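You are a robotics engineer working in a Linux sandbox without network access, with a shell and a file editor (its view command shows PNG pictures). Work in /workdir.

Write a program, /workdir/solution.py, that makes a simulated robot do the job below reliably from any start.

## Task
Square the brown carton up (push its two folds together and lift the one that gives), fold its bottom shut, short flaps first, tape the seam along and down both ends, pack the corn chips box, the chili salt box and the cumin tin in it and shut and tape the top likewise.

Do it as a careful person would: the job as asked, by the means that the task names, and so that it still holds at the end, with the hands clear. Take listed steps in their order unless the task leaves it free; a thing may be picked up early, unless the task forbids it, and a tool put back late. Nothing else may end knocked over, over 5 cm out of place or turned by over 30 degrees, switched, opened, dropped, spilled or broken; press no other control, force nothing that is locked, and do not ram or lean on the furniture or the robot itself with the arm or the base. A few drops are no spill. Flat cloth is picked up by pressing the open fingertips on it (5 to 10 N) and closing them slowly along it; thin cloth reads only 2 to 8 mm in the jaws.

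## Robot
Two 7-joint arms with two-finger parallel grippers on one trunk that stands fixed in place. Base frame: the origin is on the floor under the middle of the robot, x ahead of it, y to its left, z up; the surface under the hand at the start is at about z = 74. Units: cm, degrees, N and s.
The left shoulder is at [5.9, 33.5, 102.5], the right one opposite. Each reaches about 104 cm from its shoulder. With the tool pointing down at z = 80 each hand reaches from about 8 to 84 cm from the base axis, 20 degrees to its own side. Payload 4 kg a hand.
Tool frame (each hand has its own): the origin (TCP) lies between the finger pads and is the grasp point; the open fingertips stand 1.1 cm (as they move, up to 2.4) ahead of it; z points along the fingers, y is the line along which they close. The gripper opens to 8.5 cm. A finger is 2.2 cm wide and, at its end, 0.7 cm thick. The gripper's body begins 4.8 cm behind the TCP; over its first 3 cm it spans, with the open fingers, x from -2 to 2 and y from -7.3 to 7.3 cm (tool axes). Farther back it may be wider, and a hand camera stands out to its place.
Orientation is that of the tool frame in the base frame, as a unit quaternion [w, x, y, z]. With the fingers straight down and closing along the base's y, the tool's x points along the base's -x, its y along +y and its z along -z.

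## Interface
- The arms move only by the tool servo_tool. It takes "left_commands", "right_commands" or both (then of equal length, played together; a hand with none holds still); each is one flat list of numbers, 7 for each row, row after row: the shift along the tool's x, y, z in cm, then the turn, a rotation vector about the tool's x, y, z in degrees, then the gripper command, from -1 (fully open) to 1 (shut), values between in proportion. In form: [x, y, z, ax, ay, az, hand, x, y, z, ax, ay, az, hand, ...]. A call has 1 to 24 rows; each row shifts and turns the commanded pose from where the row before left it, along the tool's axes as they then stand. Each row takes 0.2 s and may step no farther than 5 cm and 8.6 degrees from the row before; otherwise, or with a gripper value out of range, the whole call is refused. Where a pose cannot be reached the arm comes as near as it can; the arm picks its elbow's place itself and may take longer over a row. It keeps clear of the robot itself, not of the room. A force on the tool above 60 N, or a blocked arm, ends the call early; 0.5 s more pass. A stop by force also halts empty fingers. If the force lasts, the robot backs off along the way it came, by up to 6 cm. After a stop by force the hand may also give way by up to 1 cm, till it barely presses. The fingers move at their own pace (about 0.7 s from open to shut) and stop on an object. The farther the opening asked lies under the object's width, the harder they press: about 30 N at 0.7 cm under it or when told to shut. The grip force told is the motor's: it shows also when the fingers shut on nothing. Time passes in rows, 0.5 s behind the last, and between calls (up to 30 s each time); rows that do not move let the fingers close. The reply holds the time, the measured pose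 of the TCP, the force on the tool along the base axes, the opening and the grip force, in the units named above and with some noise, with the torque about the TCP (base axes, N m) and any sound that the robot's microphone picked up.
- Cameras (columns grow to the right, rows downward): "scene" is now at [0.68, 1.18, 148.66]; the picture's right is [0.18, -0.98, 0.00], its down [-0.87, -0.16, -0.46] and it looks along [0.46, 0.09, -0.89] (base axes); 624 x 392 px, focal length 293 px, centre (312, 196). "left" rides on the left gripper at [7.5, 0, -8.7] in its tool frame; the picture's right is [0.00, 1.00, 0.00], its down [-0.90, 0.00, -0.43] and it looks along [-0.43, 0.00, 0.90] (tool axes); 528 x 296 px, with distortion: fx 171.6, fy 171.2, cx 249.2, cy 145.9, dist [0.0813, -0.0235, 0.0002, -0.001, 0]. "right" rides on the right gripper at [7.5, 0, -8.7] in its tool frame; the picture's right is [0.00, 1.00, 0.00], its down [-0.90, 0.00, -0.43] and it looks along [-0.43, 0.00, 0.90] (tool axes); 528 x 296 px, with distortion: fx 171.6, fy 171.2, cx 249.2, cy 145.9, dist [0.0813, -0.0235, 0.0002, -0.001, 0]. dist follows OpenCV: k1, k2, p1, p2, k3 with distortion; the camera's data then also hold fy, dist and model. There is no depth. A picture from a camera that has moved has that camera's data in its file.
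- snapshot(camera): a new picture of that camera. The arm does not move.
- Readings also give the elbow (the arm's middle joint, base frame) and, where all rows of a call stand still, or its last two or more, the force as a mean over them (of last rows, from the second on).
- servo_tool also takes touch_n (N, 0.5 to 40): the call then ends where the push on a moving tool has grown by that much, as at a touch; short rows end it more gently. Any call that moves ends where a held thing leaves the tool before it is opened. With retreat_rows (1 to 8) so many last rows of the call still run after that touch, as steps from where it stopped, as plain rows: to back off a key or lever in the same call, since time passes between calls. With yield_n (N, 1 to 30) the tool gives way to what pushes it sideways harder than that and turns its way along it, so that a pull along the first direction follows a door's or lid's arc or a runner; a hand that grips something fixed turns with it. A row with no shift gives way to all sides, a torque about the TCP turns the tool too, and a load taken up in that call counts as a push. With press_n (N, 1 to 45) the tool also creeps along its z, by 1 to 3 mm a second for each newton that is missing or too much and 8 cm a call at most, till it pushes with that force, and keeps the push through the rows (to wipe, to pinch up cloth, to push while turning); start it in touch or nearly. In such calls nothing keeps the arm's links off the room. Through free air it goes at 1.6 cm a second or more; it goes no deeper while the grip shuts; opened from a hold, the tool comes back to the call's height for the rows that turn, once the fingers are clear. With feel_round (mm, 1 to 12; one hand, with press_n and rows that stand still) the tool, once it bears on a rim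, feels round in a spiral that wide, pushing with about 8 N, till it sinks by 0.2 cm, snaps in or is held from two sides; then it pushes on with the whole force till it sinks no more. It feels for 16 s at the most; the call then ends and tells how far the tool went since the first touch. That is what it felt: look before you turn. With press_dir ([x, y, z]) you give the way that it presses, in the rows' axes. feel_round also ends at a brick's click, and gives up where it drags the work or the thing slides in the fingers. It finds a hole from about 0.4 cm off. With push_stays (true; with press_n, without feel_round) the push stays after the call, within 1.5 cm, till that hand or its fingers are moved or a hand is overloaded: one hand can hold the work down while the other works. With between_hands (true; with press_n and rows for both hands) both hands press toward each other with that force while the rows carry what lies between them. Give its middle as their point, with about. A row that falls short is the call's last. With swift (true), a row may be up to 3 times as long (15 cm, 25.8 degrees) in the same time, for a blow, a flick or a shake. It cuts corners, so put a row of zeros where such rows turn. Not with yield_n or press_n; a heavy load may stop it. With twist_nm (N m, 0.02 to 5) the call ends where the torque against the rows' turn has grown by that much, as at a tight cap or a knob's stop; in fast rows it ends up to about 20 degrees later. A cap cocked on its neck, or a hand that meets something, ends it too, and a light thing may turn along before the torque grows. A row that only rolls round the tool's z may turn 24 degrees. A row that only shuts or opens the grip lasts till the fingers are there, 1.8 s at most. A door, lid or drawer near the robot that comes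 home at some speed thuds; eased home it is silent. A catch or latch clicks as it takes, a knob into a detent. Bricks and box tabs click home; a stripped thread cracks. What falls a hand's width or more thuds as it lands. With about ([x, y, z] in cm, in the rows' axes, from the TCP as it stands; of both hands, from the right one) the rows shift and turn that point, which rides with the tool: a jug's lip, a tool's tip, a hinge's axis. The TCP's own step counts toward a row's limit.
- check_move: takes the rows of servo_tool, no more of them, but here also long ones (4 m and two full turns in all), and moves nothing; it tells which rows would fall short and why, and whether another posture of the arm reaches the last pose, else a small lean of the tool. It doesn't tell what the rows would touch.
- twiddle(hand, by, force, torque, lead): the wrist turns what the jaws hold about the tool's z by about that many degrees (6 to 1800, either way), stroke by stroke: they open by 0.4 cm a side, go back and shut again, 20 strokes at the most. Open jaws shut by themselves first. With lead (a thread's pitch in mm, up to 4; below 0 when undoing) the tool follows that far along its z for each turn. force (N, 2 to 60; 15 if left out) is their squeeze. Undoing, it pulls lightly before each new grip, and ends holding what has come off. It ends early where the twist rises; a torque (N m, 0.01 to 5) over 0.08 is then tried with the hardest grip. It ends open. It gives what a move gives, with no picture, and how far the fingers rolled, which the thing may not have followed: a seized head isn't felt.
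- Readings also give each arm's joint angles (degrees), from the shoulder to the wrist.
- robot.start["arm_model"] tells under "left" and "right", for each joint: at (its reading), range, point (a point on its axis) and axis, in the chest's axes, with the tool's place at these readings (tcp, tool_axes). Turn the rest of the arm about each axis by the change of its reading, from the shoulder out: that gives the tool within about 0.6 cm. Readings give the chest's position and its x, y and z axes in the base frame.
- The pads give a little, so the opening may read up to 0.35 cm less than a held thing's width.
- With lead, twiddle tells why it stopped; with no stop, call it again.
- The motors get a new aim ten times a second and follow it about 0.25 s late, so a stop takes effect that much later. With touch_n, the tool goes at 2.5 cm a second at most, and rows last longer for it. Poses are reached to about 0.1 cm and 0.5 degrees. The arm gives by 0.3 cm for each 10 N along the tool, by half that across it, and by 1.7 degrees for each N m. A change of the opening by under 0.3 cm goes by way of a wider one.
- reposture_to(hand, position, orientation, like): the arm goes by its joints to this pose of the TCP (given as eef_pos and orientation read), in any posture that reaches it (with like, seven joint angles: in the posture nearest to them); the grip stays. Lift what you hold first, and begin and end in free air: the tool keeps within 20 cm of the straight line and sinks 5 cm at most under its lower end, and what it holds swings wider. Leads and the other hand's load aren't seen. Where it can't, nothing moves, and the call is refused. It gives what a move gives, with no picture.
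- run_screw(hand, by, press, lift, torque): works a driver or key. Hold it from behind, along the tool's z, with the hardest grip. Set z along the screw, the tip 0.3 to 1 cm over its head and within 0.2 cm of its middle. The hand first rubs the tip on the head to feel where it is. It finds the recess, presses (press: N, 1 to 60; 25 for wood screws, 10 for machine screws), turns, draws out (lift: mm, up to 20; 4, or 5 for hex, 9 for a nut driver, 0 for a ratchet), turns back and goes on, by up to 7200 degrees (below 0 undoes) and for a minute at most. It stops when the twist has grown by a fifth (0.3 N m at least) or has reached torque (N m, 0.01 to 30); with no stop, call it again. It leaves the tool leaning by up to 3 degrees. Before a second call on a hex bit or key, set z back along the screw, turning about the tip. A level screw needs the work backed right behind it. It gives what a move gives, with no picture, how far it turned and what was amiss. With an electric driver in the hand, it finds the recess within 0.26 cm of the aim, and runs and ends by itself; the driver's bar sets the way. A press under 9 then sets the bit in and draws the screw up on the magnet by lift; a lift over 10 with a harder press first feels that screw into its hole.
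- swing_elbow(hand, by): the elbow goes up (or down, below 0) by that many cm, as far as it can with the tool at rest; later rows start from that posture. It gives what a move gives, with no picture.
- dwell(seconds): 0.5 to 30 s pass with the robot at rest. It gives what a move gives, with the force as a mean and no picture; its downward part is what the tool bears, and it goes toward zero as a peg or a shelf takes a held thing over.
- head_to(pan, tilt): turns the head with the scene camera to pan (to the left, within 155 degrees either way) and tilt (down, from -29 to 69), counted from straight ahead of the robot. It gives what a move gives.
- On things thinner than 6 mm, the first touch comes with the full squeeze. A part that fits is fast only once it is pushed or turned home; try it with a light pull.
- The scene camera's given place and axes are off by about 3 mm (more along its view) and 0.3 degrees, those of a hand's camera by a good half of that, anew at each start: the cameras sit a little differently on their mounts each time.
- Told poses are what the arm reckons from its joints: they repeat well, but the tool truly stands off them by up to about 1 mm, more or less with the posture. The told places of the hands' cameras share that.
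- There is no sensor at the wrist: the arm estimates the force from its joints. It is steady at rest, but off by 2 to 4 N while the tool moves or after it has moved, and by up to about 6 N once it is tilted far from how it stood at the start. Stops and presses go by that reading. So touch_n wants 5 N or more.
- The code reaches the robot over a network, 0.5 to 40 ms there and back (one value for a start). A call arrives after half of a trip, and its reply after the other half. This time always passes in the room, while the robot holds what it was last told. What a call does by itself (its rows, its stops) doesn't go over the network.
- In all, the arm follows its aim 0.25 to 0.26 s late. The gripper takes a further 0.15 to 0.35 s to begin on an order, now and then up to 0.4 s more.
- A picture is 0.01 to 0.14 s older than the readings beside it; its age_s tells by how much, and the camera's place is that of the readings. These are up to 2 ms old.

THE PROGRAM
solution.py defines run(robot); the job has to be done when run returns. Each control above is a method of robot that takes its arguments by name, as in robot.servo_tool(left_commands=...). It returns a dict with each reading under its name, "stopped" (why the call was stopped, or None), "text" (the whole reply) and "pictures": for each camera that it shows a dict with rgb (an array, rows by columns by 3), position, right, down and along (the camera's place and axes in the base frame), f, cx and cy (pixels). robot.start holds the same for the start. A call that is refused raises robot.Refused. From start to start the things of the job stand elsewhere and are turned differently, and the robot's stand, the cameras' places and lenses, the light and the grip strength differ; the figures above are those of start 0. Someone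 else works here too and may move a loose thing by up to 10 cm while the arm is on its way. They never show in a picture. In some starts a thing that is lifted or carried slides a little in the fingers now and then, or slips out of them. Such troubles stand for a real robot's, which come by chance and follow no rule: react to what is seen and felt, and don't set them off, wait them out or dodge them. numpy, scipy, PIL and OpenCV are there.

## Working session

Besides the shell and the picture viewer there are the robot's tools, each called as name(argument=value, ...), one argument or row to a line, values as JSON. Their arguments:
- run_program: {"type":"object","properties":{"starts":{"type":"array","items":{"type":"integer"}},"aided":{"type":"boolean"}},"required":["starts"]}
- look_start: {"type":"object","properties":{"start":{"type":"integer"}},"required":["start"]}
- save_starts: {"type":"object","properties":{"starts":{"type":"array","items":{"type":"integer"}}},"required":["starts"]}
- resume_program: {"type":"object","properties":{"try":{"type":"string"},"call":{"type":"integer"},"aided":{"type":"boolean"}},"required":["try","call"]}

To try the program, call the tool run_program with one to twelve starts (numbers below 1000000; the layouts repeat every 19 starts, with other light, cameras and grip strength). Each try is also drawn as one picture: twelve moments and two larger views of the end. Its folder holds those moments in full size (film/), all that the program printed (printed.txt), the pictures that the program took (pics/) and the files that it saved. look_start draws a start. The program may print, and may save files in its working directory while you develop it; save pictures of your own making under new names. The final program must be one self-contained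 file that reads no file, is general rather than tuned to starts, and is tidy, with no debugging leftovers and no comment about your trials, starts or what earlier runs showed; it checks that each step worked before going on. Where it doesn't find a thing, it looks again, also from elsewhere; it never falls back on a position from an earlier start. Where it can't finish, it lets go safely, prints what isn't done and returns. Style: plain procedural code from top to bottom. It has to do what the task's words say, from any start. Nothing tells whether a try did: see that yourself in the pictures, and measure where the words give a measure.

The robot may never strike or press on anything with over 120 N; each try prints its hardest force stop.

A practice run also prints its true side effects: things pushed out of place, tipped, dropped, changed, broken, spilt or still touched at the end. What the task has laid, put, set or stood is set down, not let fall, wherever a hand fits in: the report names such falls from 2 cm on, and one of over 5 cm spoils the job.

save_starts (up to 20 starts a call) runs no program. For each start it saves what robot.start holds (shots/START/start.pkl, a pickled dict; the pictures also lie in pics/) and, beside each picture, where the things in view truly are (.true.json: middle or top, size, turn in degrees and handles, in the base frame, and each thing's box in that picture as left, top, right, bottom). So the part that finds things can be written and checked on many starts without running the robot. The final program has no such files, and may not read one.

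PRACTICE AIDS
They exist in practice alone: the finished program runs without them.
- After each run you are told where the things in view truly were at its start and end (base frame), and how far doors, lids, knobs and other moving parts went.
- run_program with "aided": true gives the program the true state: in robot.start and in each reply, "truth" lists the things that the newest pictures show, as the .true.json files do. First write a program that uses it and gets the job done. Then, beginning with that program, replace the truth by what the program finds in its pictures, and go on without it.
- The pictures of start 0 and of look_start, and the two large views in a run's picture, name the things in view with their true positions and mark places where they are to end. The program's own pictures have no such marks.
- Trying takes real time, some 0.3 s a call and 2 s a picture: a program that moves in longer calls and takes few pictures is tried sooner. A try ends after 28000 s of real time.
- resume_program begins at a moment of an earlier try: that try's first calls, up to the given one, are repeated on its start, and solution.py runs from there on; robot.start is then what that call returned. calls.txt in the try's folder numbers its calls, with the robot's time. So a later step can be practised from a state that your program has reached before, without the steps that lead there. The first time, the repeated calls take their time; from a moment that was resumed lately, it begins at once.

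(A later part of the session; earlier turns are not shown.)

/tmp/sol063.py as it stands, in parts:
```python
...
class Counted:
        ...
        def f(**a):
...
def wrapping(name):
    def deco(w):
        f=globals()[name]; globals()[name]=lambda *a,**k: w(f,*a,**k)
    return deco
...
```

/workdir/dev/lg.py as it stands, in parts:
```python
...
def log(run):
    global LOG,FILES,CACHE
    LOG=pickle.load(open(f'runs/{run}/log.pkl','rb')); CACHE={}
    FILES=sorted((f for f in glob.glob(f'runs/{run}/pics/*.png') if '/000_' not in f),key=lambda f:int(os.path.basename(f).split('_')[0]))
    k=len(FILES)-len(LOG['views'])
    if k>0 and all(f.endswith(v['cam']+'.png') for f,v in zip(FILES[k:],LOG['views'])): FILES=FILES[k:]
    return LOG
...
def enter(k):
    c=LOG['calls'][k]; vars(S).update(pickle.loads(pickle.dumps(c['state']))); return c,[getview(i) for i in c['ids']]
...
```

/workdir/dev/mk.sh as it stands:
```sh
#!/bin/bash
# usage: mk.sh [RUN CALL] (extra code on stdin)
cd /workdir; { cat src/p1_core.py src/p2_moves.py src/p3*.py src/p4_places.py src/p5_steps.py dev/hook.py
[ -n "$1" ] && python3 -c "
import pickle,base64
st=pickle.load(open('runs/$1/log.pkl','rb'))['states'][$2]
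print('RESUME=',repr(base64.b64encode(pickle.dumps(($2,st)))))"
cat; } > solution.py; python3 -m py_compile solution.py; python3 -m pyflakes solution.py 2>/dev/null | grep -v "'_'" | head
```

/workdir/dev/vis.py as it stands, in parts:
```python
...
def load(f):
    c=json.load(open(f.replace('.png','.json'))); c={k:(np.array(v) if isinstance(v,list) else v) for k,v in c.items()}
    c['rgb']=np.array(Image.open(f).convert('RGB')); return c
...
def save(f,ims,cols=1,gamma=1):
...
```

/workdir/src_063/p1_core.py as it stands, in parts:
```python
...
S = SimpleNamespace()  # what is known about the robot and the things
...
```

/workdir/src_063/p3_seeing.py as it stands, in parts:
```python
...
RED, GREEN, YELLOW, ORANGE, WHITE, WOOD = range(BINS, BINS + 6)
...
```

run_program(
  starts=[40,42,43,45],
  aided=true,
)

```text
start 40: the program ran to its end; ended at 1565 s after 839 calls; force stops 0; side effects: none; picture: runs/063_start40/film.png
truly, at the start (base frame, cm): brown carton middle [41.5, -22.9, 74.2], turned -99.0 degrees; corn chips box middle [29.4, 1.5, 76.0], turned 65.0 degrees; brown carton inside top [37.1, -22.2, 81.8], turned -99.0 degrees; chili salt box middle [50.6, 4.4, 75.8], turned -12.0 degrees; cumin tin middle [42.0, -4.7, 75.9], turned -28.0 degrees; red tape gun middle [41.6, -58.0, 76.9], turned 16.0 degrees; brown carton right top flap middle [46.8, -42.6, 74.4], turned to -0.0 degrees (shut 90.0, open 0.0); brown carton back top flap middle [47.8, -39.2, 75.1], turned to 0.0 degrees (shut 90.0, open 0.0); brown carton right wall middle [38.4, -41.2, 74.4], turned to 2.0 degrees (shut 90.0, open 0.0); brown carton back wall middle [39.0, -37.7, 75.1], turned to 178.0 degrees (shut 90.0, open 0.0); brown carton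 back bottom flap middle [30.3, -36.3, 75.1], turned to 0.0 degrees (shut 90.0, open 0.0); brown carton front top flap middle [50.3, -24.4, 74.2], turned to 0.0 degrees (shut 90.0, open 0.0); brown carton left top flap middle [50.4, -20.9, 74.8], turned to 0.0 degrees (shut 90.0, open 0.0); brown carton left wall middle [42.1, -19.5, 74.8], turned to 2.0 degrees (shut 90.0, open 0.0); carton leaflet middle [80.8, -18.0, 87.3], turned -89.0 degrees
truly, at the end (base frame, cm): brown carton middle [46.0, -20.2, 79.2], turned -128.0 degrees; red tape gun middle [41.8, -58.2, 76.9], turned 16.0 degrees; brown carton right top flap middle [35.5, -21.2, 83.8], turned to 91.7 degrees (shut 90.0, open 0.0); brown carton right wall middle [33.1, -24.1, 79.2], turned to 91.0 degrees (shut 90.0, open 0.0); brown carton front top flap middle [42.9, -17.8, 84.3], turned to 90.4 degrees (shut 90.0, open 0.0); brown carton back top flap middle [37.0, -12.9, 84.3], turned to 90.4 degrees (shut 90.0, open 0.0)
truly, parts that move: brown carton right top flap turns from 90 (shut) to 0 (open) degrees: -0 at the start, -0 to 151.3 on the way, 91.7 at the end; brown carton back top flap turns from 90 (shut) to 0 (open) degrees: 0 at the start, -97.6 to 90.5 on the way, 90.4 at the end; brown carton right wall turns from 90 (shut) to 0 (open) degrees: 2 at the start, 2 to 91.3 on the way, 91 at the end; brown carton back wall turns from 90 (shut) to 0 (open) degrees: 178 at the start, 47.3 to 178 on the way, 89 at the end; brown carton back bottom flap turns from 90 (shut) to 0 (open) degrees: 0 at the start, 0 to 90.4 on the way, 90 at the end; brown carton front top flap turns from 90 (shut) to 0 (open) degrees: 0 at the start, -97.6 to 90.4 on the way, 90.4 at the end; brown carton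 left top flap turns from 90 (shut) to 0 (open) degrees: 0 at the start, 0 to 151.5 on the way, 92.6 at the end; brown carton left wall turns from 90 (shut) to 0 (open) degrees: 2 at the start, 2 to 132.7 on the way, 91 at the end
ftt#0    see corn chips box c3 #12  q0.25 s610 err [0.  0.1] -0
stcu#12 ttbu#75 <42,-27,-96> ftsbf#123 <38,-24,-135> [100] [88] ftlbf#177 [56] [56] ttb#213 [stuck -10.2 nudge 0.0] tttu#325 <42,-27,-96> stf#425 <38,-24,-120> [-56] [-60] ptccb#482 ptcsb#522 ptct#555    ! cumin tin moved [ 6.7 -5.1  0. ] #563
   FAIL #565 pick_up < move_good < pack
pack the cumin tin: the cumin tin is not between the fingers
ftstf#604 <40,-15,-130> [92] [92] ftltf#657 [52] [52] ttt#698 [stuck -10.8 nudge 0.0] pttgb#809 cth#828 t 1565 138
The carton is packed and taped shut.

start 42: the program ran to its end; ended at 1504 s after 819 calls; force stops 0; side effects: none; picture: runs/063_start42/film.png
truly, at the start (base frame, cm): brown carton middle [33.2, -10.5, 74.2], turned -85.0 degrees; corn chips box middle [33.1, 6.6, 76.0], turned -171.0 degrees; brown carton inside top [28.8, -10.9, 81.8], turned -85.0 degrees; chili salt box middle [45.7, 6.1, 75.8], turned 17.0 degrees; cumin tin middle [57.7, 13.3, 75.9], turned 159.0 degrees; brown carton back top flap middle [43.3, -24.7, 75.1], turned to 0.0 degrees (shut 90.0, open 0.0); brown carton front top flap middle [42.1, -9.8, 74.2], turned to 0.0 degrees (shut 90.0, open 0.0); brown carton back wall middle [34.5, -25.4, 75.1], turned to 178.0 degrees (shut 90.0, open 0.0); brown carton left top flap middle [41.4, -6.3, 74.8], turned to 0.0 degrees (shut 90.0, open 0.0); carton leaflet middle [78.3, -11.5, 87.3], turned -75.0 degrees; brown carton left wall middle [32.9, -7.0, 74.8], turned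 to 2.0 degrees (shut 90.0, open 0.0); brown carton back bottom flap middle [25.6, -26.2, 75.1], turned to 0.0 degrees (shut 90.0, open 0.0); red tape gun middle [53.7, -49.3, 76.9], turned 10.0 degrees; brown carton front bottom flap middle [24.4, -11.2, 74.2], turned to 0.0 degrees (shut 90.0, open 0.0); brown carton left bottom flap middle [24.5, -7.7, 74.8], turned to 0.0 degrees (shut 90.0, open 0.0)
truly, at the end (base frame, cm): brown carton middle [45.7, -20.3, 79.2], turned -128.0 degrees; red tape gun middle [54.0, -49.1, 76.9], turned 11.0 degrees; brown carton right top flap middle [35.3, -21.3, 83.8], turned to 92.1 degrees (shut 90.0, open 0.0); brown carton right wall middle [32.8, -24.2, 79.2], turned to 90.9 degrees (shut 90.0, open 0.0); brown carton front top flap middle [42.7, -17.9, 84.3], turned to 90.4 degrees (shut 90.0, open 0.0); brown carton back top flap middle [36.8, -12.9, 84.3], turned to 90.4 degrees (shut 90.0, open 0.0)
truly, parts that move: brown carton back top flap turns from 90 (shut) to 0 (open) degrees: 0 at the start, -98 to 90.4 on the way, 90.4 at the end; brown carton front top flap turns from 90 (shut) to 0 (open) degrees: 0 at the start, -98.2 to 90.4 on the way, 90.4 at the end; brown carton back wall turns from 90 (shut) to 0 (open) degrees: 178 at the start, 46.8 to 178 on the way, 89.1 at the end; brown carton left top flap turns from 90 (shut) to 0 (open) degrees: 0 at the start, 0 to 150.8 on the way, 91.7 at the end; brown carton left wall turns from 90 (shut) to 0 (open) degrees: 2 at the start, 2 to 133.2 on the way, 90.9 at the end; brown carton back bottom flap turns from 90 (shut) to 0 (open) degrees: 0 at the start, 0 to 90.4 on the way, 90 at the end; brown carton front bottom flap turns from 90 (shut) to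 0 (open) degrees: 0 at the start, 0 to 90.5 on the way, 90 at the end; brown carton left bottom flap turns from 90 (shut) to 0 (open) degrees: 0 at the start, 0 to 149.9 on the way, 89.7 at the end
ftt#0 stcu#11 ttbu#63 <42,-18,-96> ftsbf#113 <40,-15,-130> [96] [92] ftlbf#167 [52] [56] ttb#203 [stuck -10.2 nudge 0.0] tttu#308 <42,-18,-96> stf#403 <38,-18,-120> [-56] [-56] ptccb#458 ptcsb#494 ptct#526    ! cumin tin moved [-5.6  3.5  0. ] #534
   FAIL #536 pick_up < move_good < pack
pack the cumin tin: the cumin tin is not between the fingers
ftstf#579 <40,-15,-130> [92] [92] ftltf#634 [52] [52] ttt#674 [stuck -10.2 nudge 0.0] pttgb#788 cth#808 t 1504 112
The carton is packed and taped shut.

start 43: the program ran to its end; ended at 1713 s after 791 calls; force stops 0; side effects: none; picture: runs/063_start43/film.png
truly, at the start (base frame, cm): brown carton middle [40.7, -16.7, 74.2], turned -109.0 degrees; corn chips box middle [39.2, 17.3, 76.0], turned 171.0 degrees; brown carton inside top [36.5, -15.3, 81.8], turned -109.0 degrees; chili salt box middle [41.3, 6.3, 75.8], turned -124.0 degrees; cumin tin middle [55.6, -2.1, 75.9], turned 13.0 degrees; brown carton back top flap middle [44.3, -33.8, 75.1], turned to 0.0 degrees (shut 90.0, open 0.0); brown carton front top flap middle [49.1, -19.6, 74.2], turned to 0.0 degrees (shut 90.0, open 0.0); brown carton left top flap middle [49.9, -16.2, 74.8], turned to 0.0 degrees (shut 90.0, open 0.0); brown carton left wall middle [41.8, -13.4, 74.8], turned to 2.0 degrees (shut 90.0, open 0.0); carton leaflet middle [76.6, -12.0, 87.3], turned -97.0 degrees; brown carton back wall middle [35.9, -30.9, 75.1], turned to 178.0 degrees (shut 90.0, open 0.0); brown carton left bottom flap middle [33.8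, -10.7, 74.8], turned to 0.0 degrees (shut 90.0, open 0.0); brown carton back bottom flap middle [27.4, -28.1, 75.1], turned to 0.0 degrees (shut 90.0, open 0.0); brown carton front bottom flap middle [32.3, -13.9, 74.2], turned to 0.0 degrees (shut 90.0, open 0.0); red tape gun middle [55.2, -48.6, 76.9], turned -1.0 degrees
truly, at the end (base frame, cm): brown carton middle [50.0, -19.4, 79.2], turned -97.0 degrees; corn chips box middle [39.6, 14.0, 76.0], turned -180.0 degrees; chili salt box middle [57.6, 15.9, 75.8], turned -180.0 degrees; cumin tin middle [55.6, -2.1, 75.9], turned 13.0 degrees; brown carton right top flap middle [41.1, -29.2, 87.7], turned to 0.0 degrees (shut 90.0, open 0.0); brown carton right wall middle [41.0, -29.2, 79.2], turned to 92.3 degrees (shut 90.0, open 0.0); red tape gun middle [55.2, -48.5, 76.9], turned -1.0 degrees; brown carton back top flap middle [34.9, -16.9, 88.1], turned to 1.2 degrees (shut 90.0, open 0.0); brown carton front top flap middle [49.9, -19.4, 88.1], turned to 1.3 degrees (shut 90.0, open 0.0); brown carton right bottom flap middle [41.7, -25.5, 74.6], turned to 90.0 degrees (shut 90.0, open 0.0); brown carton back wall middle [34.9, -16.9, 79.2], turned to 87.7 degrees (shut 90.0, open 0.0)
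truly, parts that move: brown carton back top flap turns from 90 (shut) to 0 (open) degrees: 0 at the start, 0 to 2.7 on the way, 1.2 at the end; brown carton front top flap turns from 90 (shut) to 0 (open) degrees: 0 at the start, -2.6 to 1.4 on the way, 1.3 at the end; brown carton left top flap turns from 90 (shut) to 0 (open) degrees: 0 at the start, 0 to 0 on the way, -0 at the end; brown carton left wall turns from 90 (shut) to 0 (open) degrees: 2 at the start, 2 to 133.2 on the way, 92.3 at the end; brown carton back wall turns from 90 (shut) to 0 (open) degrees: 178 at the start, 46.8 to 178 on the way, 87.7 at the end; brown carton left bottom flap turns from 90 (shut) to 0 (open) degrees: 0 at the start, 0 to 153.7 on the way, 90.6 at the end; brown carton back bottom flap turns from 90 (shut) to 0 (open) degrees: 0 at the start, 0 to 90.5 on the way, 90.2 at the end; brown carton front bottom flap turns from 90 (shut) to 0 (open) degrees: 0 at the start, 0 to 90.4 on the way, 90.3 at the end
ftt#0 stcu#11 ttbu#41 ftsbf#71 <40,-15,-130> [96] [96] ftlbf#128 [52] [56] ttb#161 [stuck -10.5 nudge 0.0]    FAIL #267 tape_down_and_cut < tape
tape the bottom: the tape is not cut
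   see cumin tin c22 #280 NONE 
   see cumin tin c23 #280  q0.28 s63 err [  6.3 -19.2] 0
   see carton c26 #318 NONE 
   FAIL #318 locate < approach < tape
tape the bottom: the carton is not to be seen at its place
   see cumin tin c31 #334  q0.25 s60 err [  6.1 -19.5] 0
   see carton c34 #379 bottom q0.21 s341 err [ 0.7 -0. ] 1
[stuck -11.2 nudge 0.0] tttu#458 <42,-18,-96>    see cumin tin c37 #495 NONE 
   see cumin tin c39 #505 NONE 
   see carton c40 #523 bottom q0.22 s501 err [-0.   0.2] -0
   see cumin tin c44 #555 NONE 
stf#555 <aside chili>    see cumin tin c46 #562 NONE 
   ! chili salt box moved [4.8 0.6 0. ] #563
   STOP #563 servo_tool stopped in row 22 (left hand): the force on the tool changed by as much as was asked; the commanded pose now l
   FAIL #564 go < descend < pick_up < move_good < set_aside < <genexpr> < make_way < spread_flaps
spread the flaps: stopped in row 22 (left hand): the force on the tool changed by as much as was asked; the commanded pose now lies on the row's line, as far along as the tool got
   see carton c49 #577 top q0.47 s402 err [-0.6  0.3] 0
   see cumin tin c52 #577  q0.35 s52 err [  6.4 -19.3] 0
<aside chili>    see cumin tin c54 #582  q0.19 s34 err [ 11. -18.] 0
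<aside cumin> <aside corn > <aside cumin>    FAIL #631 make_way < spread_flaps
spread the flaps: there is no place to work on the carton
   see tape gun c59 #640  q0.54 s348 err [-0.3  0.2] -3
   see cumin tin c63 #640  q0.35 s52 err [  6.3 -19.3] 0
<aside cumin> <aside corn > <aside cumin> <aside chili> <aside cumin>    FAIL #693 make_way < spread_flaps
spread the flaps: there is no place to work on the carton
   see cumin tin c73 #703  q0.33 s46 err [  6.4 -19.2] 0
<aside cumin> <aside corn > <aside cumin> <aside chili> <aside cumin>    FAIL #756 make_way < spread_flaps
spread the flaps: there is no place to work on the carton
lth#756 pttgb#757 <gun>    grip #767 [-0.4  0.2  2.3] [-0.  -4.6  0.7]
cth#784 t 1713 413
Not done: spread the flaps; pack the corn chips box; pack the chili salt box; pack the cumin tin; fold the short top flaps; fold the long top flaps; tape the top

start 45: the program ran to its end; ended at 1449 s after 794 calls; force stops 0; side effects: none; picture: runs/063_start45/film.png
truly, at the start (base frame, cm): brown carton middle [36.9, -10.5, 74.2], turned -79.0 degrees; corn chips box middle [39.7, 8.8, 76.0], turned -177.0 degrees; brown carton inside top [32.6, -11.4, 81.8], turned -79.0 degrees; chili salt box middle [48.1, 21.0, 75.8], turned -14.0 degrees; cumin tin middle [53.9, 10.5, 75.9], turned -58.0 degrees; brown carton back top flap middle [48.6, -23.4, 75.1], turned to 0.0 degrees (shut 90.0, open 0.0); brown carton back wall middle [39.9, -25.2, 75.1], turned to 178.0 degrees (shut 90.0, open 0.0); brown carton front top flap middle [45.7, -8.7, 74.2], turned to 0.0 degrees (shut 90.0, open 0.0); brown carton left top flap middle [44.6, -5.3, 74.8], turned to 0.0 degrees (shut 90.0, open 0.0); brown carton back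 bottom flap middle [31.2, -26.9, 75.1], turned to 0.0 degrees (shut 90.0, open 0.0); brown carton left wall middle [36.3, -7.0, 74.8], turned to 2.0 degrees (shut 90.0, open 0.0); red tape gun middle [50.6, -44.8, 76.9], turned 7.0 degrees; carton leaflet middle [75.1, -3.1, 87.3], turned -102.0 degrees; brown carton front bottom flap middle [28.2, -12.2, 74.2], turned to 0.0 degrees (shut 90.0, open 0.0); brown carton left bottom flap middle [27.9, -8.7, 74.8], turned to 0.0 degrees (shut 90.0, open 0.0)
truly, at the end (base frame, cm): brown carton middle [45.8, -20.1, 79.2], turned -129.0 degrees; red tape gun middle [50.9, -44.8, 76.9], turned 18.0 degrees; brown carton right top flap middle [35.2, -20.9, 83.8], turned to 92.3 degrees (shut 90.0, open 0.0); brown carton right wall middle [32.8, -23.9, 79.2], turned to 89.8 degrees (shut 90.0, open 0.0); brown carton front top flap middle [42.9, -17.6, 84.3], turned to 90.4 degrees (shut 90.0, open 0.0); brown carton back top flap middle [36.9, -12.8, 84.3], turned to 90.5 degrees (shut 90.0, open 0.0)
truly, parts that move: brown carton back top flap turns from 90 (shut) to 0 (open) degrees: 0 at the start, -97.5 to 90.5 on the way, 90.5 at the end; brown carton back wall turns from 90 (shut) to 0 (open) degrees: 178 at the start, 47.3 to 178 on the way, 90.2 at the end; brown carton front top flap turns from 90 (shut) to 0 (open) degrees: 0 at the start, -97.6 to 90.4 on the way, 90.4 at the end; brown carton left top flap turns from 90 (shut) to 0 (open) degrees: 0 at the start, 0 to 151.6 on the way, 92.1 at the end; brown carton back bottom flap turns from 90 (shut) to 0 (open) degrees: 0 at the start, 0 to 90.5 on the way, 90 at the end; brown carton left wall turns from 90 (shut) to 0 (open) degrees: 2 at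 the start, 2 to 132.7 on the way, 89.8 at the end; brown carton front bottom flap turns from 90 (shut) to 0 (open) degrees: 0 at the start, 0 to 90.5 on the way, 90 at the end; brown carton left bottom flap turns from 90 (shut) to 0 (open) degrees: 0 at the start, 0 to 151.6 on the way, 89.7 at the end
ftt#0 stcu#10 ttbu#64 <42,-18,-96> ftsbf#114 <40,-15,-130> [96] [96] ftlbf#172 [56] [56] ttb#208 [stuck -10.8 nudge 0.0] tttu#313 <42,-18,-96> stf#410 <38,-15,-120> [-56] [-56] ptccb#464 ptcsb#501 ptct#534 ftstf#566 <40,-15,-130> [92] [92] ftltf#612 [52] [56] ttt#647 [stuck -10.0 nudge 0.0] pttgb#762 cth#784 t 1449 108
The carton is packed and taped shut.
```

```bash
cd /workdir; cat dev/lg.py; sed -n 240,285p runs/063_start43/calls.txt | cut -c1-260; ls runs/063_start43 runs/063_start43/film
```

```text
# offline replay of logged sightings
import sys,pickle,glob,os,time; sys.path.insert(0,'dev')
from vis import load,save
for f in ['src/p1_core.py','src/p2_moves.py','src/p3_seeing.py','src/p3z_finding.py','src/p4_places.py','src/p5_steps.py']: exec(open(f).read())
np.set_printoptions(precision=2, suppress=True, linewidth=200)
def log(run):
    global LOG,FILES,CACHE
    LOG=pickle.load(open(f'runs/{run}/log.pkl','rb')); CACHE={}
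    FILES=sorted((f for f in glob.glob(f'runs/{run}/pics/*.png') if '/000_' not in f),key=lambda f:int(os.path.basename(f).split('_')[0]))
    k=len(FILES)-len(LOG['views'])
    if k>0 and all(f.endswith(v['cam']+'.png') for f,v in zip(FILES[k:],LOG['views'])): FILES=FILES[k:]
    return LOG
def getview(i):
    if i not in CACHE:
        if len(CACHE)>6: CACHE.pop(next(iter(CACHE)))
        r=LOG['views'][i]; keep=S.last,S.goal,S.load; assert FILES[i].endswith(r['cam']+'.png')
        S.last={h+'_joint angles':r['q'][h] for h in HANDS}; S.goal=r['goal']; S.load=r['load']
        p=load(FILES[i]); p['position']=p['position']+moved(turn(Z,r['pan']),r['error']); v=view_of(r['cam'],p); v.cam=r['cam']; v.id=i; v.pan=r['pan']; v.error=r['error']
        K=np.array([[p['f'],0,p['cx']],[0,p.get('fy',p['f']),p['cy']],[0,0,1]]); v.rgb=cv2.undistort(p['rgb'],K,np.array(p.get('dist',np.zeros(5)),float))
        S.last,S.goal,S.load=keep; CACHE[i]=v
    return CACHE[i]
def enter(k):
    c=LOG['calls'][k]; vars(S).update(pickle.loads(pickle.dumps(c['state']))); return c,[getview(i) for i in c['ids']]
def draw(view,model,pose,sc=1):
    im=cv2.resize(view.rgb,None,fx=sc,fy=sc,interpolation=cv2.INTER_CUBIC); m=cv2.resize((view.depth<20).astype(np.uint8),None,fx=4*sc,fy=4*sc,interpolation=0)[:im.shape[0],:im.shape[1]]>0
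    im[m]=im[m]*.7+np.array([0,0,60])
    if model is None: return im
    s=in_sight(model,pose,view.eye); P=moved(pose,s[:,:3]); q=np.c_[P,np.ones(len(P))]@view.matrix.T
    for (u,v,w),x in zip(q,s):
        if w>3 and 0<u/w<view.rgb.shape[1]-4 and 0<v/w<view.rgb.shape[0]-4 and view.depth[int(v/w/4+.5),int(u/w/4+.5)]>w:
            cv2.circle(im,(int((u/w+.5)*sc-.5),int((v/w+.5)*sc-.5)),1 if sc>1 else 0,(0,255,255) if x[6]==0 else (255,0,255) if x[7]<0 else (255,255,255),-1)
    return im
def show(ks,cols=3,sc=1):
    ims=[]
    for k in ks:
        c,V=enter(k); r=c['r']; V=unblocked(V,c['name'])
        for v in V:
            im=draw(v,model_for(c['name'],r.form if r else c['guesses'][0][0]),r.pose if r else c['guesses'][0][1],sc); im=cv2.resize(im,(528*sc,296*sc),interpolation=cv2.INTER_AREA) if v.cam=='scene' else im
            cv2.putText(im,f"c{k} {c['name']} {v.cam}",(3,12),0,.45,(0,255,255)); ims.append(im)
    save('view/a.png',ims,cols)
def per_view(k):
    c,V=enter(k); r=c['r']; V=unblocked(V,c['name']); m=model_for(c['name'],r.form); out=[]
    for v in V:
        s,n=match(m,[v],r.pose[None],0.1); out.append(f"{v.cam[0]} q{s[0]/(n[0]+1):.2f} s{n[0]:.0f} d{(v.matrix@r.pose)[2,3]:.0f}")
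    return ' | '.join(out)
if __name__=='__main__' and sys.argv[0].endswith('lg.py'):
    log(sys.argv[1]); show([int(k) for k in sys.argv[2].split(',')],sc=int(sys.argv[3]) if len(sys.argv)>3 else 1,cols=3 if len(sys.argv)<4 else 2)
def restore(n): vars(S).update(pickle.loads(pickle.dumps(LOG['states'][n])))
fr=lambda f: 'NONE' if f is None else f'({f[0,3]:.1f},{f[1,3]:.1f},{yaw_of(f):.0f})'
def where(): print({n[:5]:fr(f) for n,f in S.where.items()})
_s=open('dev/off.py').read(); exec(_s[_s.index('def why'):_s.index('NAMES=')])
240 489.9 s servo_tool
241 491.8 s servo_tool
242 493.7 s servo_tool
243 495.6 s servo_tool
244 497.0 s servo_tool
245 498.1 s servo_tool
246 499.2 s servo_tool
247 500.3 s servo_tool
248 501.4 s servo_tool
249 502.5 s servo_tool
250 503.6 s servo_tool
251 504.7 s servo_tool
252 505.9 s servo_tool
253 508.0 s servo_tool
254 509.3 s servo_tool
255 510.8 s servo_tool
256 512.3 s servo_tool
257 513.8 s servo_tool
258 515.3 s servo_tool
259 518.2 s servo_tool
260 519.5 s servo_tool
261 520.9 s servo_tool
262 522.2 s servo_tool
263 523.5 s servo_tool
264 524.8 s servo_tool
265 526.1 s servo_tool
266 527.4 s servo_tool
267 528.7 s servo_tool
268 531.0 s servo_tool
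269 532.5 s dwell
270 535.5 s servo_tool
271 537.8 s reposture_to
272 539.9 s reposture_to
273 541.8 s reposture_to
274 543.6 s reposture_to
275 543.6 s snapshot
276 543.8 s snapshot
277 544.9 s head_to
278 545.0 s snapshot
279 546.6 s head_to
280 546.6 s snapshot
281 551.1 s reposture_to
282 553.3 s reposture_to
283 555.4 s reposture_to
284 559.1 s servo_tool
285 560.4 s servo_tool
runs/063_start43:
calls.txt
film
film.png
log.pkl
pics
printed.txt
solution.py

runs/063_start43/film:
00_0s.png
01_127s.png
02_280s.png
03_547s.png
04_673s.png
05_851s.png
06_1083s.png
07_1187s.png
08_1304s.png
09_1461s.png
10_1573s.png
11_1713s.png
```

View /workdir/runs/063_start43/film.png

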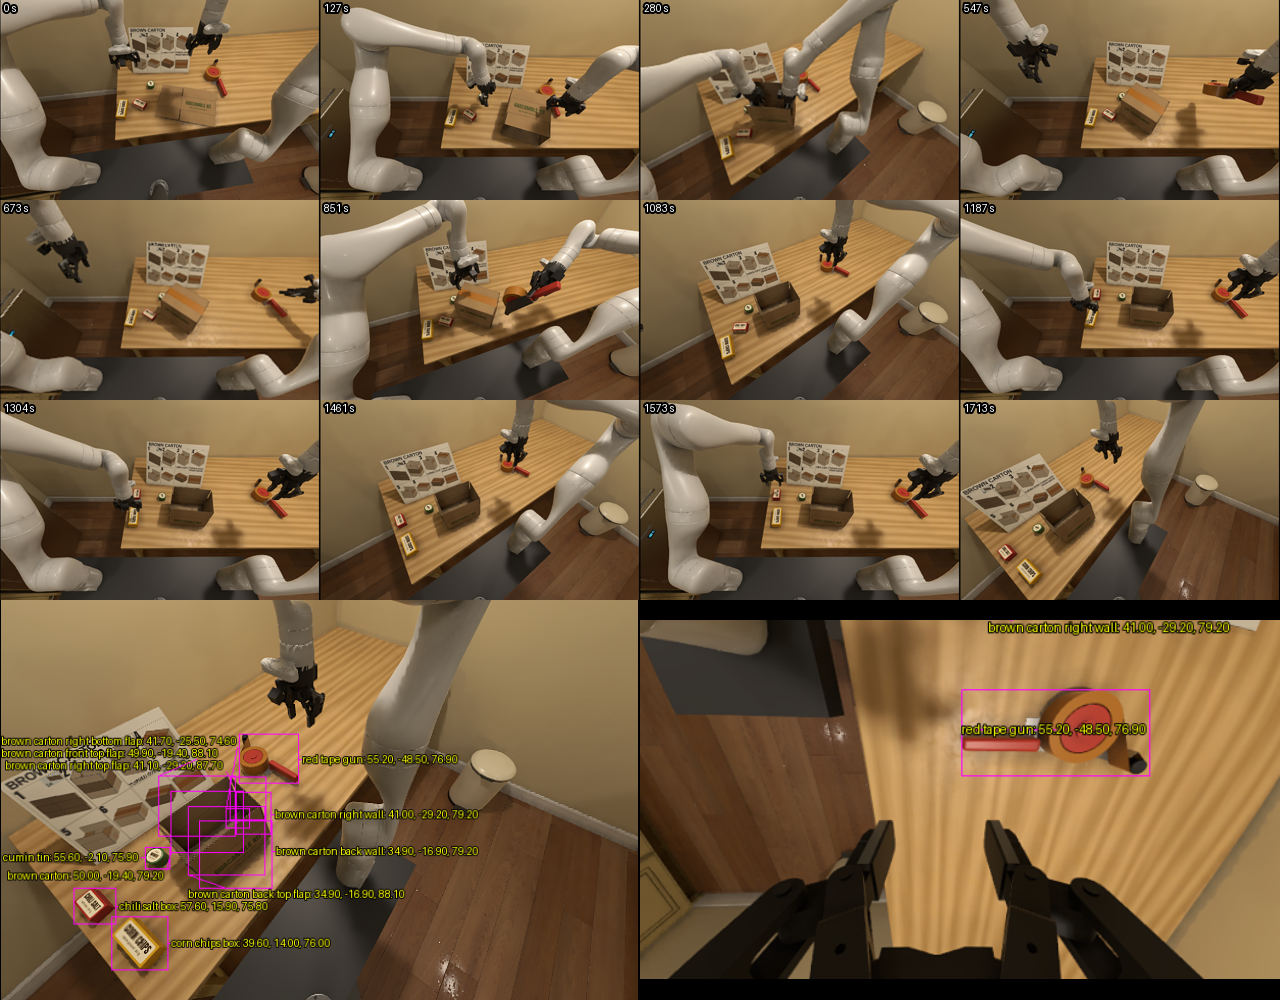

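```bash
cd /workdir; dev/mk.sh 063_start43 161 <<'EOF'
VERBOSE[0]=2
@wrapping('attempt')
def _(f,what,step,*a): f(what,step,1); raise SystemExit
@wrapping('play')
def _(f,rows,**o):
    r=f(rows,**o)
    h=[l for l in S.last['text'].split('\n') if l.startswith('heard')]
    if h and 'rip' not in h[0]: print('     ',h)
    return r
@wrapping('tape_down_and_cut')
def _(f,l):
    try: f(l)
    finally:
        for c in ('right','left','scene'): S.robot.snapshot(camera=c)
EOF
python3 dev/lg.py 063_start43 22,23,31
```

```text
(no output)
```

resume_program(
  try="063_start43",
  call=161,
  aided=true,
)

```text
start 43: the program ran to its end; ended at 530 s after 111 calls; force stops 0; side effects: tape gun is still touched; picture: runs/064_start43/film.png
truly, at the start (base frame, cm): brown carton middle [40.7, -16.7, 74.2], turned -109.0 degrees; corn chips box middle [39.2, 17.3, 76.0], turned 171.0 degrees; brown carton inside top [36.5, -15.3, 81.8], turned -109.0 degrees; chili salt box middle [41.3, 6.3, 75.8], turned -124.0 degrees; cumin tin middle [55.6, -2.1, 75.9], turned 13.0 degrees; brown carton back top flap middle [44.3, -33.8, 75.1], turned to 0.0 degrees (shut 90.0, open 0.0); brown carton front top flap middle [49.1, -19.6, 74.2], turned to 0.0 degrees (shut 90.0, open 0.0); brown carton left top flap middle [49.9, -16.2, 74.8], turned to 0.0 degrees (shut 90.0, open 0.0); brown carton left wall middle [41.8, -13.4, 74.8], turned to 2.0 degrees (shut 90.0, open 0.0); carton leaflet middle [76.6, -12.0, 87.3], turned -97.0 degrees; brown carton back wall middle [35.9, -30.9, 75.1], turned to 178.0 degrees (shut 90.0, open 0.0); brown carton left bottom flap middle [33.8, -10.7, 74.8], turned to 0.0 degrees (shut 90.0, open 0.0); brown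 carton back bottom flap middle [27.4, -28.1, 75.1], turned to 0.0 degrees (shut 90.0, open 0.0); brown carton front bottom flap middle [32.3, -13.9, 74.2], turned to 0.0 degrees (shut 90.0, open 0.0); red tape gun middle [55.2, -48.6, 76.9], turned -1.0 degrees
truly, at the end (base frame, cm): brown carton middle [34.7, -9.8, 86.6], turned -131.0 degrees; corn chips box middle [39.2, 17.3, 76.0], turned 171.0 degrees; brown carton inside top [40.5, -14.8, 91.1], turned -131.0 degrees; chili salt box middle [41.3, 6.3, 75.8], turned -124.0 degrees; cumin tin middle [55.6, -2.1, 75.9], turned 13.0 degrees; red tape gun middle [25.7, -32.0, 103.7], turned 47.0 degrees; brown carton left bottom flap middle [45.6, -9.1, 91.1], turned to 93.3 degrees (shut 90.0, open 0.0); brown carton front bottom flap middle [37.6, -12.3, 91.7], turned to 90.4 degrees (shut 90.0, open 0.0); brown carton back bottom flap middle [43.8, -16.9, 91.7], turned to 90.4 degrees (shut 90.0, open 0.0); brown carton right bottom flap middle [35.7, -20.1, 91.2], turned to 92.2 degrees (shut 90.0, open 0.0); brown carton left wall middle [48.0, -6.1, 86.6], turned to 92.0 degrees (shut 90.0, open 0.0); brown carton back wall middle [46.6, -19.4, 86.6], turned to 88.0 degrees (shut 90.0, open 0.0); brown carton right wall middle [33.4, -23.1, 86.6], turned to 92.0 degrees (shut 90.0, open 0.0); brown carton front top flap middle [34.7, -9.8, 77.8], turned to 0.6 degrees (shut 90.0, open 0.0); brown carton right top flap middle [33.3, -23.0, 78.2], turned to 0.0 degrees (shut 90.0, open 0.0); carton leaflet middle [76.6, -12.0, 87.3], turned -97.0 degrees
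truly, parts that move: brown carton back top flap turns from 90 (shut) to 0 (open) degrees: 0 at the start, 0 to 2.2 on the way, 1.2 at the end; brown carton front top flap turns from 90 (shut) to 0 (open) degrees: 0 at the start, -0.4 to 1.2 on the way, 0.6 at the end; brown carton left top flap turns from 90 (shut) to 0 (open) degrees: 0 at the start, 0 to 0 on the way, -0 at the end; brown carton left wall turns from 90 (shut) to 0 (open) degrees: 2 at the start, 2 to 133.2 on the way, 92 at the end; brown carton back wall turns from 90 (shut) to 0 (open) degrees: 178 at the start, 46.8 to 178 on the way, 88 at the end; brown carton left bottom flap turns from 90 (shut) to 0 (open) degrees: 0 at the start, 0 to 153.7 on the way, 93.3 at the end; brown carton back bottom flap turns from 90 (shut) to 0 (open) degrees: 0 at the start, 0 to 90.5 on the way, 90.4 at the end; brown carton front bottom flap turns from 90 (shut) to 0 (open) degrees: 0 at the start, 0 to 90.4 on the way, 90.4 at the end
ttb#161    see tape gun c0 #167  q0.65 s375 err [0.3 0.2] -0
   grip #171 [-0.1  0.2  1.4] [ 0.1 -4.   0.7]
   grip #183 [0.2 0.4 0. ] [ 0.  -1.3  1.3]
   see carton c1 #186 bottom q0.41 s326 err [0.1 0. ] -0
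   r [-14.5  -5.  -12. ] [-14.5  -5. ] [-0.5  1.4 -2.2] 0
   r [-11.5  -4.  -12. ] [-12.7  -3.8] [-8.3  0.5 -4.7] 2
[stuck -11.5 nudge 0.0]    r [-11.5   0.  -12. ] [-12.4   0.2] [-6.9  0.7 -0.9] 3
   r [-10.7   1.8 -12. ] [-10.7   1.9] [-0.9  0.4 -3.3] 3
   r [ -5.    0.5 -12. ] [-5.1  0.9] [-2.4  2.5  3.2] 4
   r [ -3.    0.8 -16. ] [-3.2  0.9] [-2.8  2.2  4.5] 5
   r [ -1.    0.8 -20.2] [-1.2  0.9] [-2.4  0.5  3.7] 6
   r [  1.    0.8 -24.4] [0.8 1. ] [-2.4  2.   2.8] 7
   r [  3.    0.8 -28.6] [2.7 1.1] [-3.   1.2  4.1] 8
   r [  5.    0.9 -32.8] [4.6 1.1] [-1.8  0.9  3.5] 9
   r [  7.    0.9 -37. ] [6.7 1.2] [-1.8  0.3  3.9] 10
   r [  7.5   0.8 -42. ] [7.1 1.2] [-1.1  2.2  4.4] 11
   r [  7.8   0.8 -47.2] [7.4 1.3] [-1.9  2.3  3.9] 11
   r [  8.1   0.8 -52.5] [7.6 1.3] [-3.   1.1  5.2] 11
   r [  8.4   0.7 -57.8] [7.9 1.4] [-1.2  2.9  5.3] 11
   r [  8.8   0.7 -63. ] [8.2 1.4] [-2.8  2.6  5.1] 11
   r [  9.3   0.7 -63. ] [8.8 1.4] [-3.1  1.5  5.3] 11
   r [  9.5   0.7 -63. ] [9.1 1.4] [-2.2  1.7  5.8] 12
   r [  9.8   0.7 -63. ] [9.2 1.4] [-2.9  0.8  5. ] 12
   r [ 10.    0.7 -63. ] [9.5 1.4] [-2.3  0.7  5.1] 12
   r [ 10.3   0.7 -63. ] [9.8 1.4] [-2.   0.2  3.5] 12
   r [ 10.5   0.7 -63. ] [10.1  1.4] [-1.3  1.2  4.3] 12
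   r [ 10.8   0.7 -63. ] [10.3  1.4] [-2.1  1.7  3.5] 12
   r [ 11.    0.7 -63. ] [10.6  1.3] [-0.2  1.4  5. ] 12
   r [ 11.3   0.7 -63. ] [11.5  0.7] [5.3 0.7 3.4] 12
   r [ 11.4  -1.  -63. ] [11.4  0.4] [18.3  2.2 20.7] 12
   r [ 10.9  -1.3 -63. ] [11.1  0.3] [28.4  2.4 26. ] 12
   r [ 10.6  -2.2 -63. ] [10.8 -0.2] [32.7  2.8 30.4] 12
   r [ 10.2  -3.2 -63. ] [10.6 -1. ] [32.8  0.5 28.7] 12
   r [ 10.   -4.1 -63. ] [10.8 -1.8] [33.6  3.3 30.7] 12
   r [ 10.3  -5.  -63. ] [11.1 -2.6] [32.7  1.8 28.2] 12
   r [ 10.3  -5.  -49. ] [12.2 -2.8] [33.9  2.8 36.1] 0
   r [ 10.3  -5.  -46. ] [12.4 -2.8] [33.8  3.5 38.5] 0
   r [ 10.3  -5.  -43. ] [12.6 -2.7] [32.1  4.1 41.7] 0
      ['heard: snap']
   r [ 10.3  -5.  -40. ] [10.3 -5.1] [-0.6  0.9 -4.1] 1
   r [ 13.8  -5.  -40. ] [13.6 -5. ] [-0.6  1.2 -2.3] 1
   r [ 17  -3 -37] [16.9 -3. ] [-1.2  3.6 -3.5] 1
```

View /workdir/view/a.png

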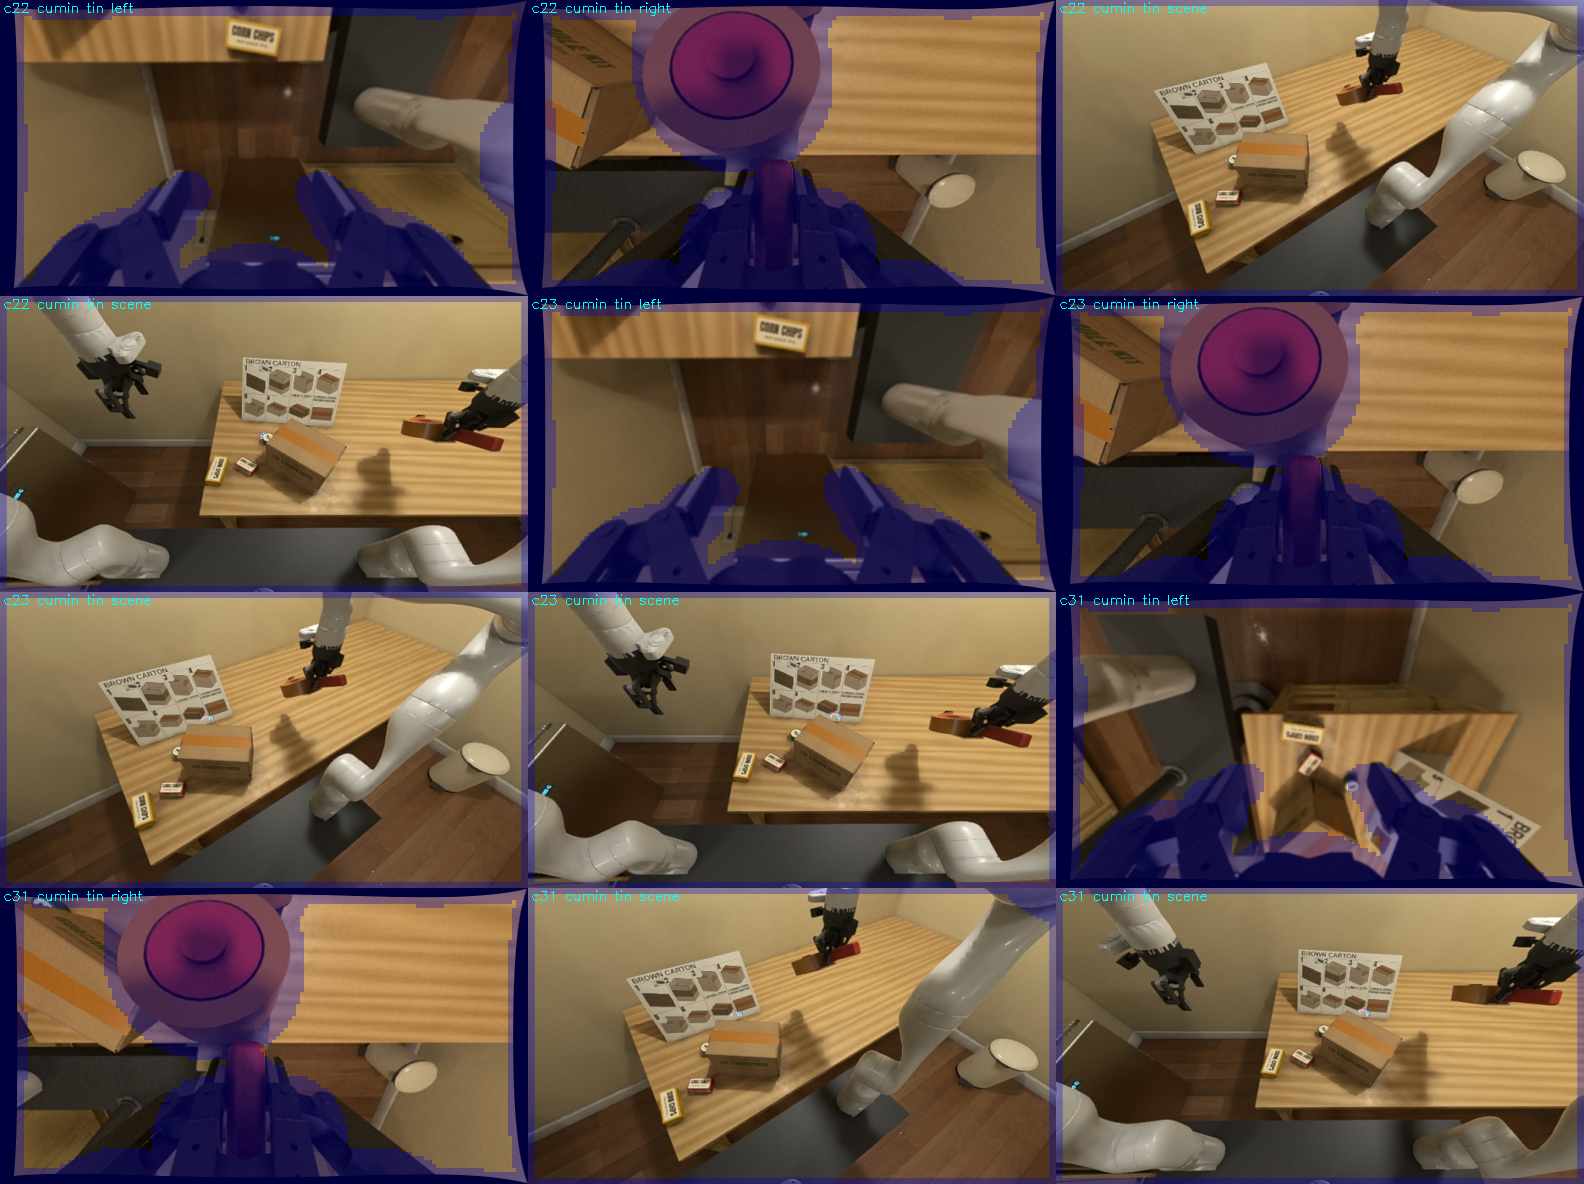

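```bash
cd /workdir; cat > /tmp/st.py <<'EOF'
exec(open('dev/lg.py').read())
import collections
D=collections.defaultdict(list)
for run in sorted(os.listdir('runs')):
    if run[:3] in('062','063'):
        L=pickle.load(open(f'runs/{run}/log.pkl','rb'))
        for k,c in enumerate(L['calls']):
            r=c['r']
            if r and c['true'] is not None:
                e=np.linalg.norm((r.pose-c['true'])[:2,3])
                D[c['name'],e>3 and c['name']!='carton'].append((round(float(r.quality),2),int(r.seen),run[4:]+f'c{k}'))
for k,v in sorted(D.items()):
    v.sort(); print(k,len(v),v[:12],'median',v[len(v)//2][:2])
log('063_start43'); c,V=enter(52)
ims=[]
for v in V[2:4]:
    ims+= [v.rgb, (np.dstack([v.maps[GREEN]]*3)*255).astype(np.uint8), (np.dstack([v.maps[WHITE]]*3)*255).astype(np.uint8)]
save('view/a.png',ims,3); print(S.usual)
EOF
python3 /tmp/st.py
```

```text
('carton', np.False_) 216 [(0.21, 341, 'start43c34'), (0.22, 500, 'start43c40'), (0.24, 507, 'start20c25'), (0.25, 256, 'start3c34'), (0.25, 263, 'start25c54'), (0.26, 307, 'start3c32'), (0.26, 326, 'start3c53'), (0.26, 381, 'start29c12'), (0.26, 500, 'start42c25'), (0.27, 256, 'start40c34'), (0.27, 350, 'start20c21'), (0.27, 406, 'start20c12')] median (0.51, 382)
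('chili salt box', np.False_) 41 [(0.28, 422, 'start40c4'), (0.31, 436, 'start43c30'), (0.33, 254, 'start43c21'), (0.33, 254, 'start43c4'), (0.33, 444, 'start43c72'), (0.34, 444, 'start25c60'), (0.35, 254, 'start20c4'), (0.35, 263, 'start3c4'), (0.35, 444, 'start43c51'), (0.37, 254, 'start25c36'), (0.37, 254, 'start25c42'), (0.37, 254, 'start25c48')] median (0.41, 293)
('corn chips box', np.False_) 39 [(0.25, 610, 'start40c3'), (0.26, 788, 'start29c18'), (0.27, 599, 'start43c29'), (0.27, 783, 'start29c30'), (0.27, 785, 'start29c24'), (0.29, 595, 'start43c71'), (0.32, 595, 'start43c50'), (0.32, 617, 'start43c61'), (0.33, 353, 'start25c47'), (0.33, 376, 'start20c3'), (0.34, 353, 'start25c35'), (0.34, 353, 'start25c41')] median (0.46, 310)
('cumin tin', np.False_) 31 [(0.42, 191, 'start20c41'), (0.42, 203, 'start3c41'), (0.42, 204, 'start45c41'), (0.42, 243, 'start40c44'), (0.43, 194, 'start25c67'), (0.43, 205, 'start42c46'), (0.44, 190, 'start40c46'), (0.46, 204, 'start20c39'), (0.46, 215, 'start29c5'), (0.46, 254, 'start40c39'), (0.47, 253, 'start42c39'), (0.47, 253, 'start42c44')] median (0.49, 216)
('cumin tin', True) 6 [(0.19, 34, 'start43c54'), (0.25, 60, 'start43c31'), (0.28, 63, 'start43c23'), (0.33, 46, 'start43c73'), (0.35, 52, 'start43c52'), (0.35, 52, 'start43c63')] median (0.33, 46)
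('tape gun', np.False_) 49 [(0.42, 651, 'start45c1'), (0.47, 577, 'start40c1'), (0.47, 651, 'start3c1'), (0.49, 652, 'start42c1'), (0.51, 650, 'start20c1'), (0.52, 248, 'start25c58'), (0.54, 338, 'start43c69'), (0.54, 348, 'start43c59'), (0.54, 406, 'start40c55'), (0.54, 655, 'start43c1'), (0.55, 347, 'start43c48'), (0.55, 403, 'start45c22')] median (0.6, 412)
{'scene': [np.float32(0.21243572), np.float32(0.4201064), np.float32(4.9574547)], 'right': [np.float32(0.2771225), np.float32(0.4944129), np.float32(4.7309527)], 'left': [np.float32(0.27369595), np.float32(0.47505808), np.float32(4.6936674)]}
```

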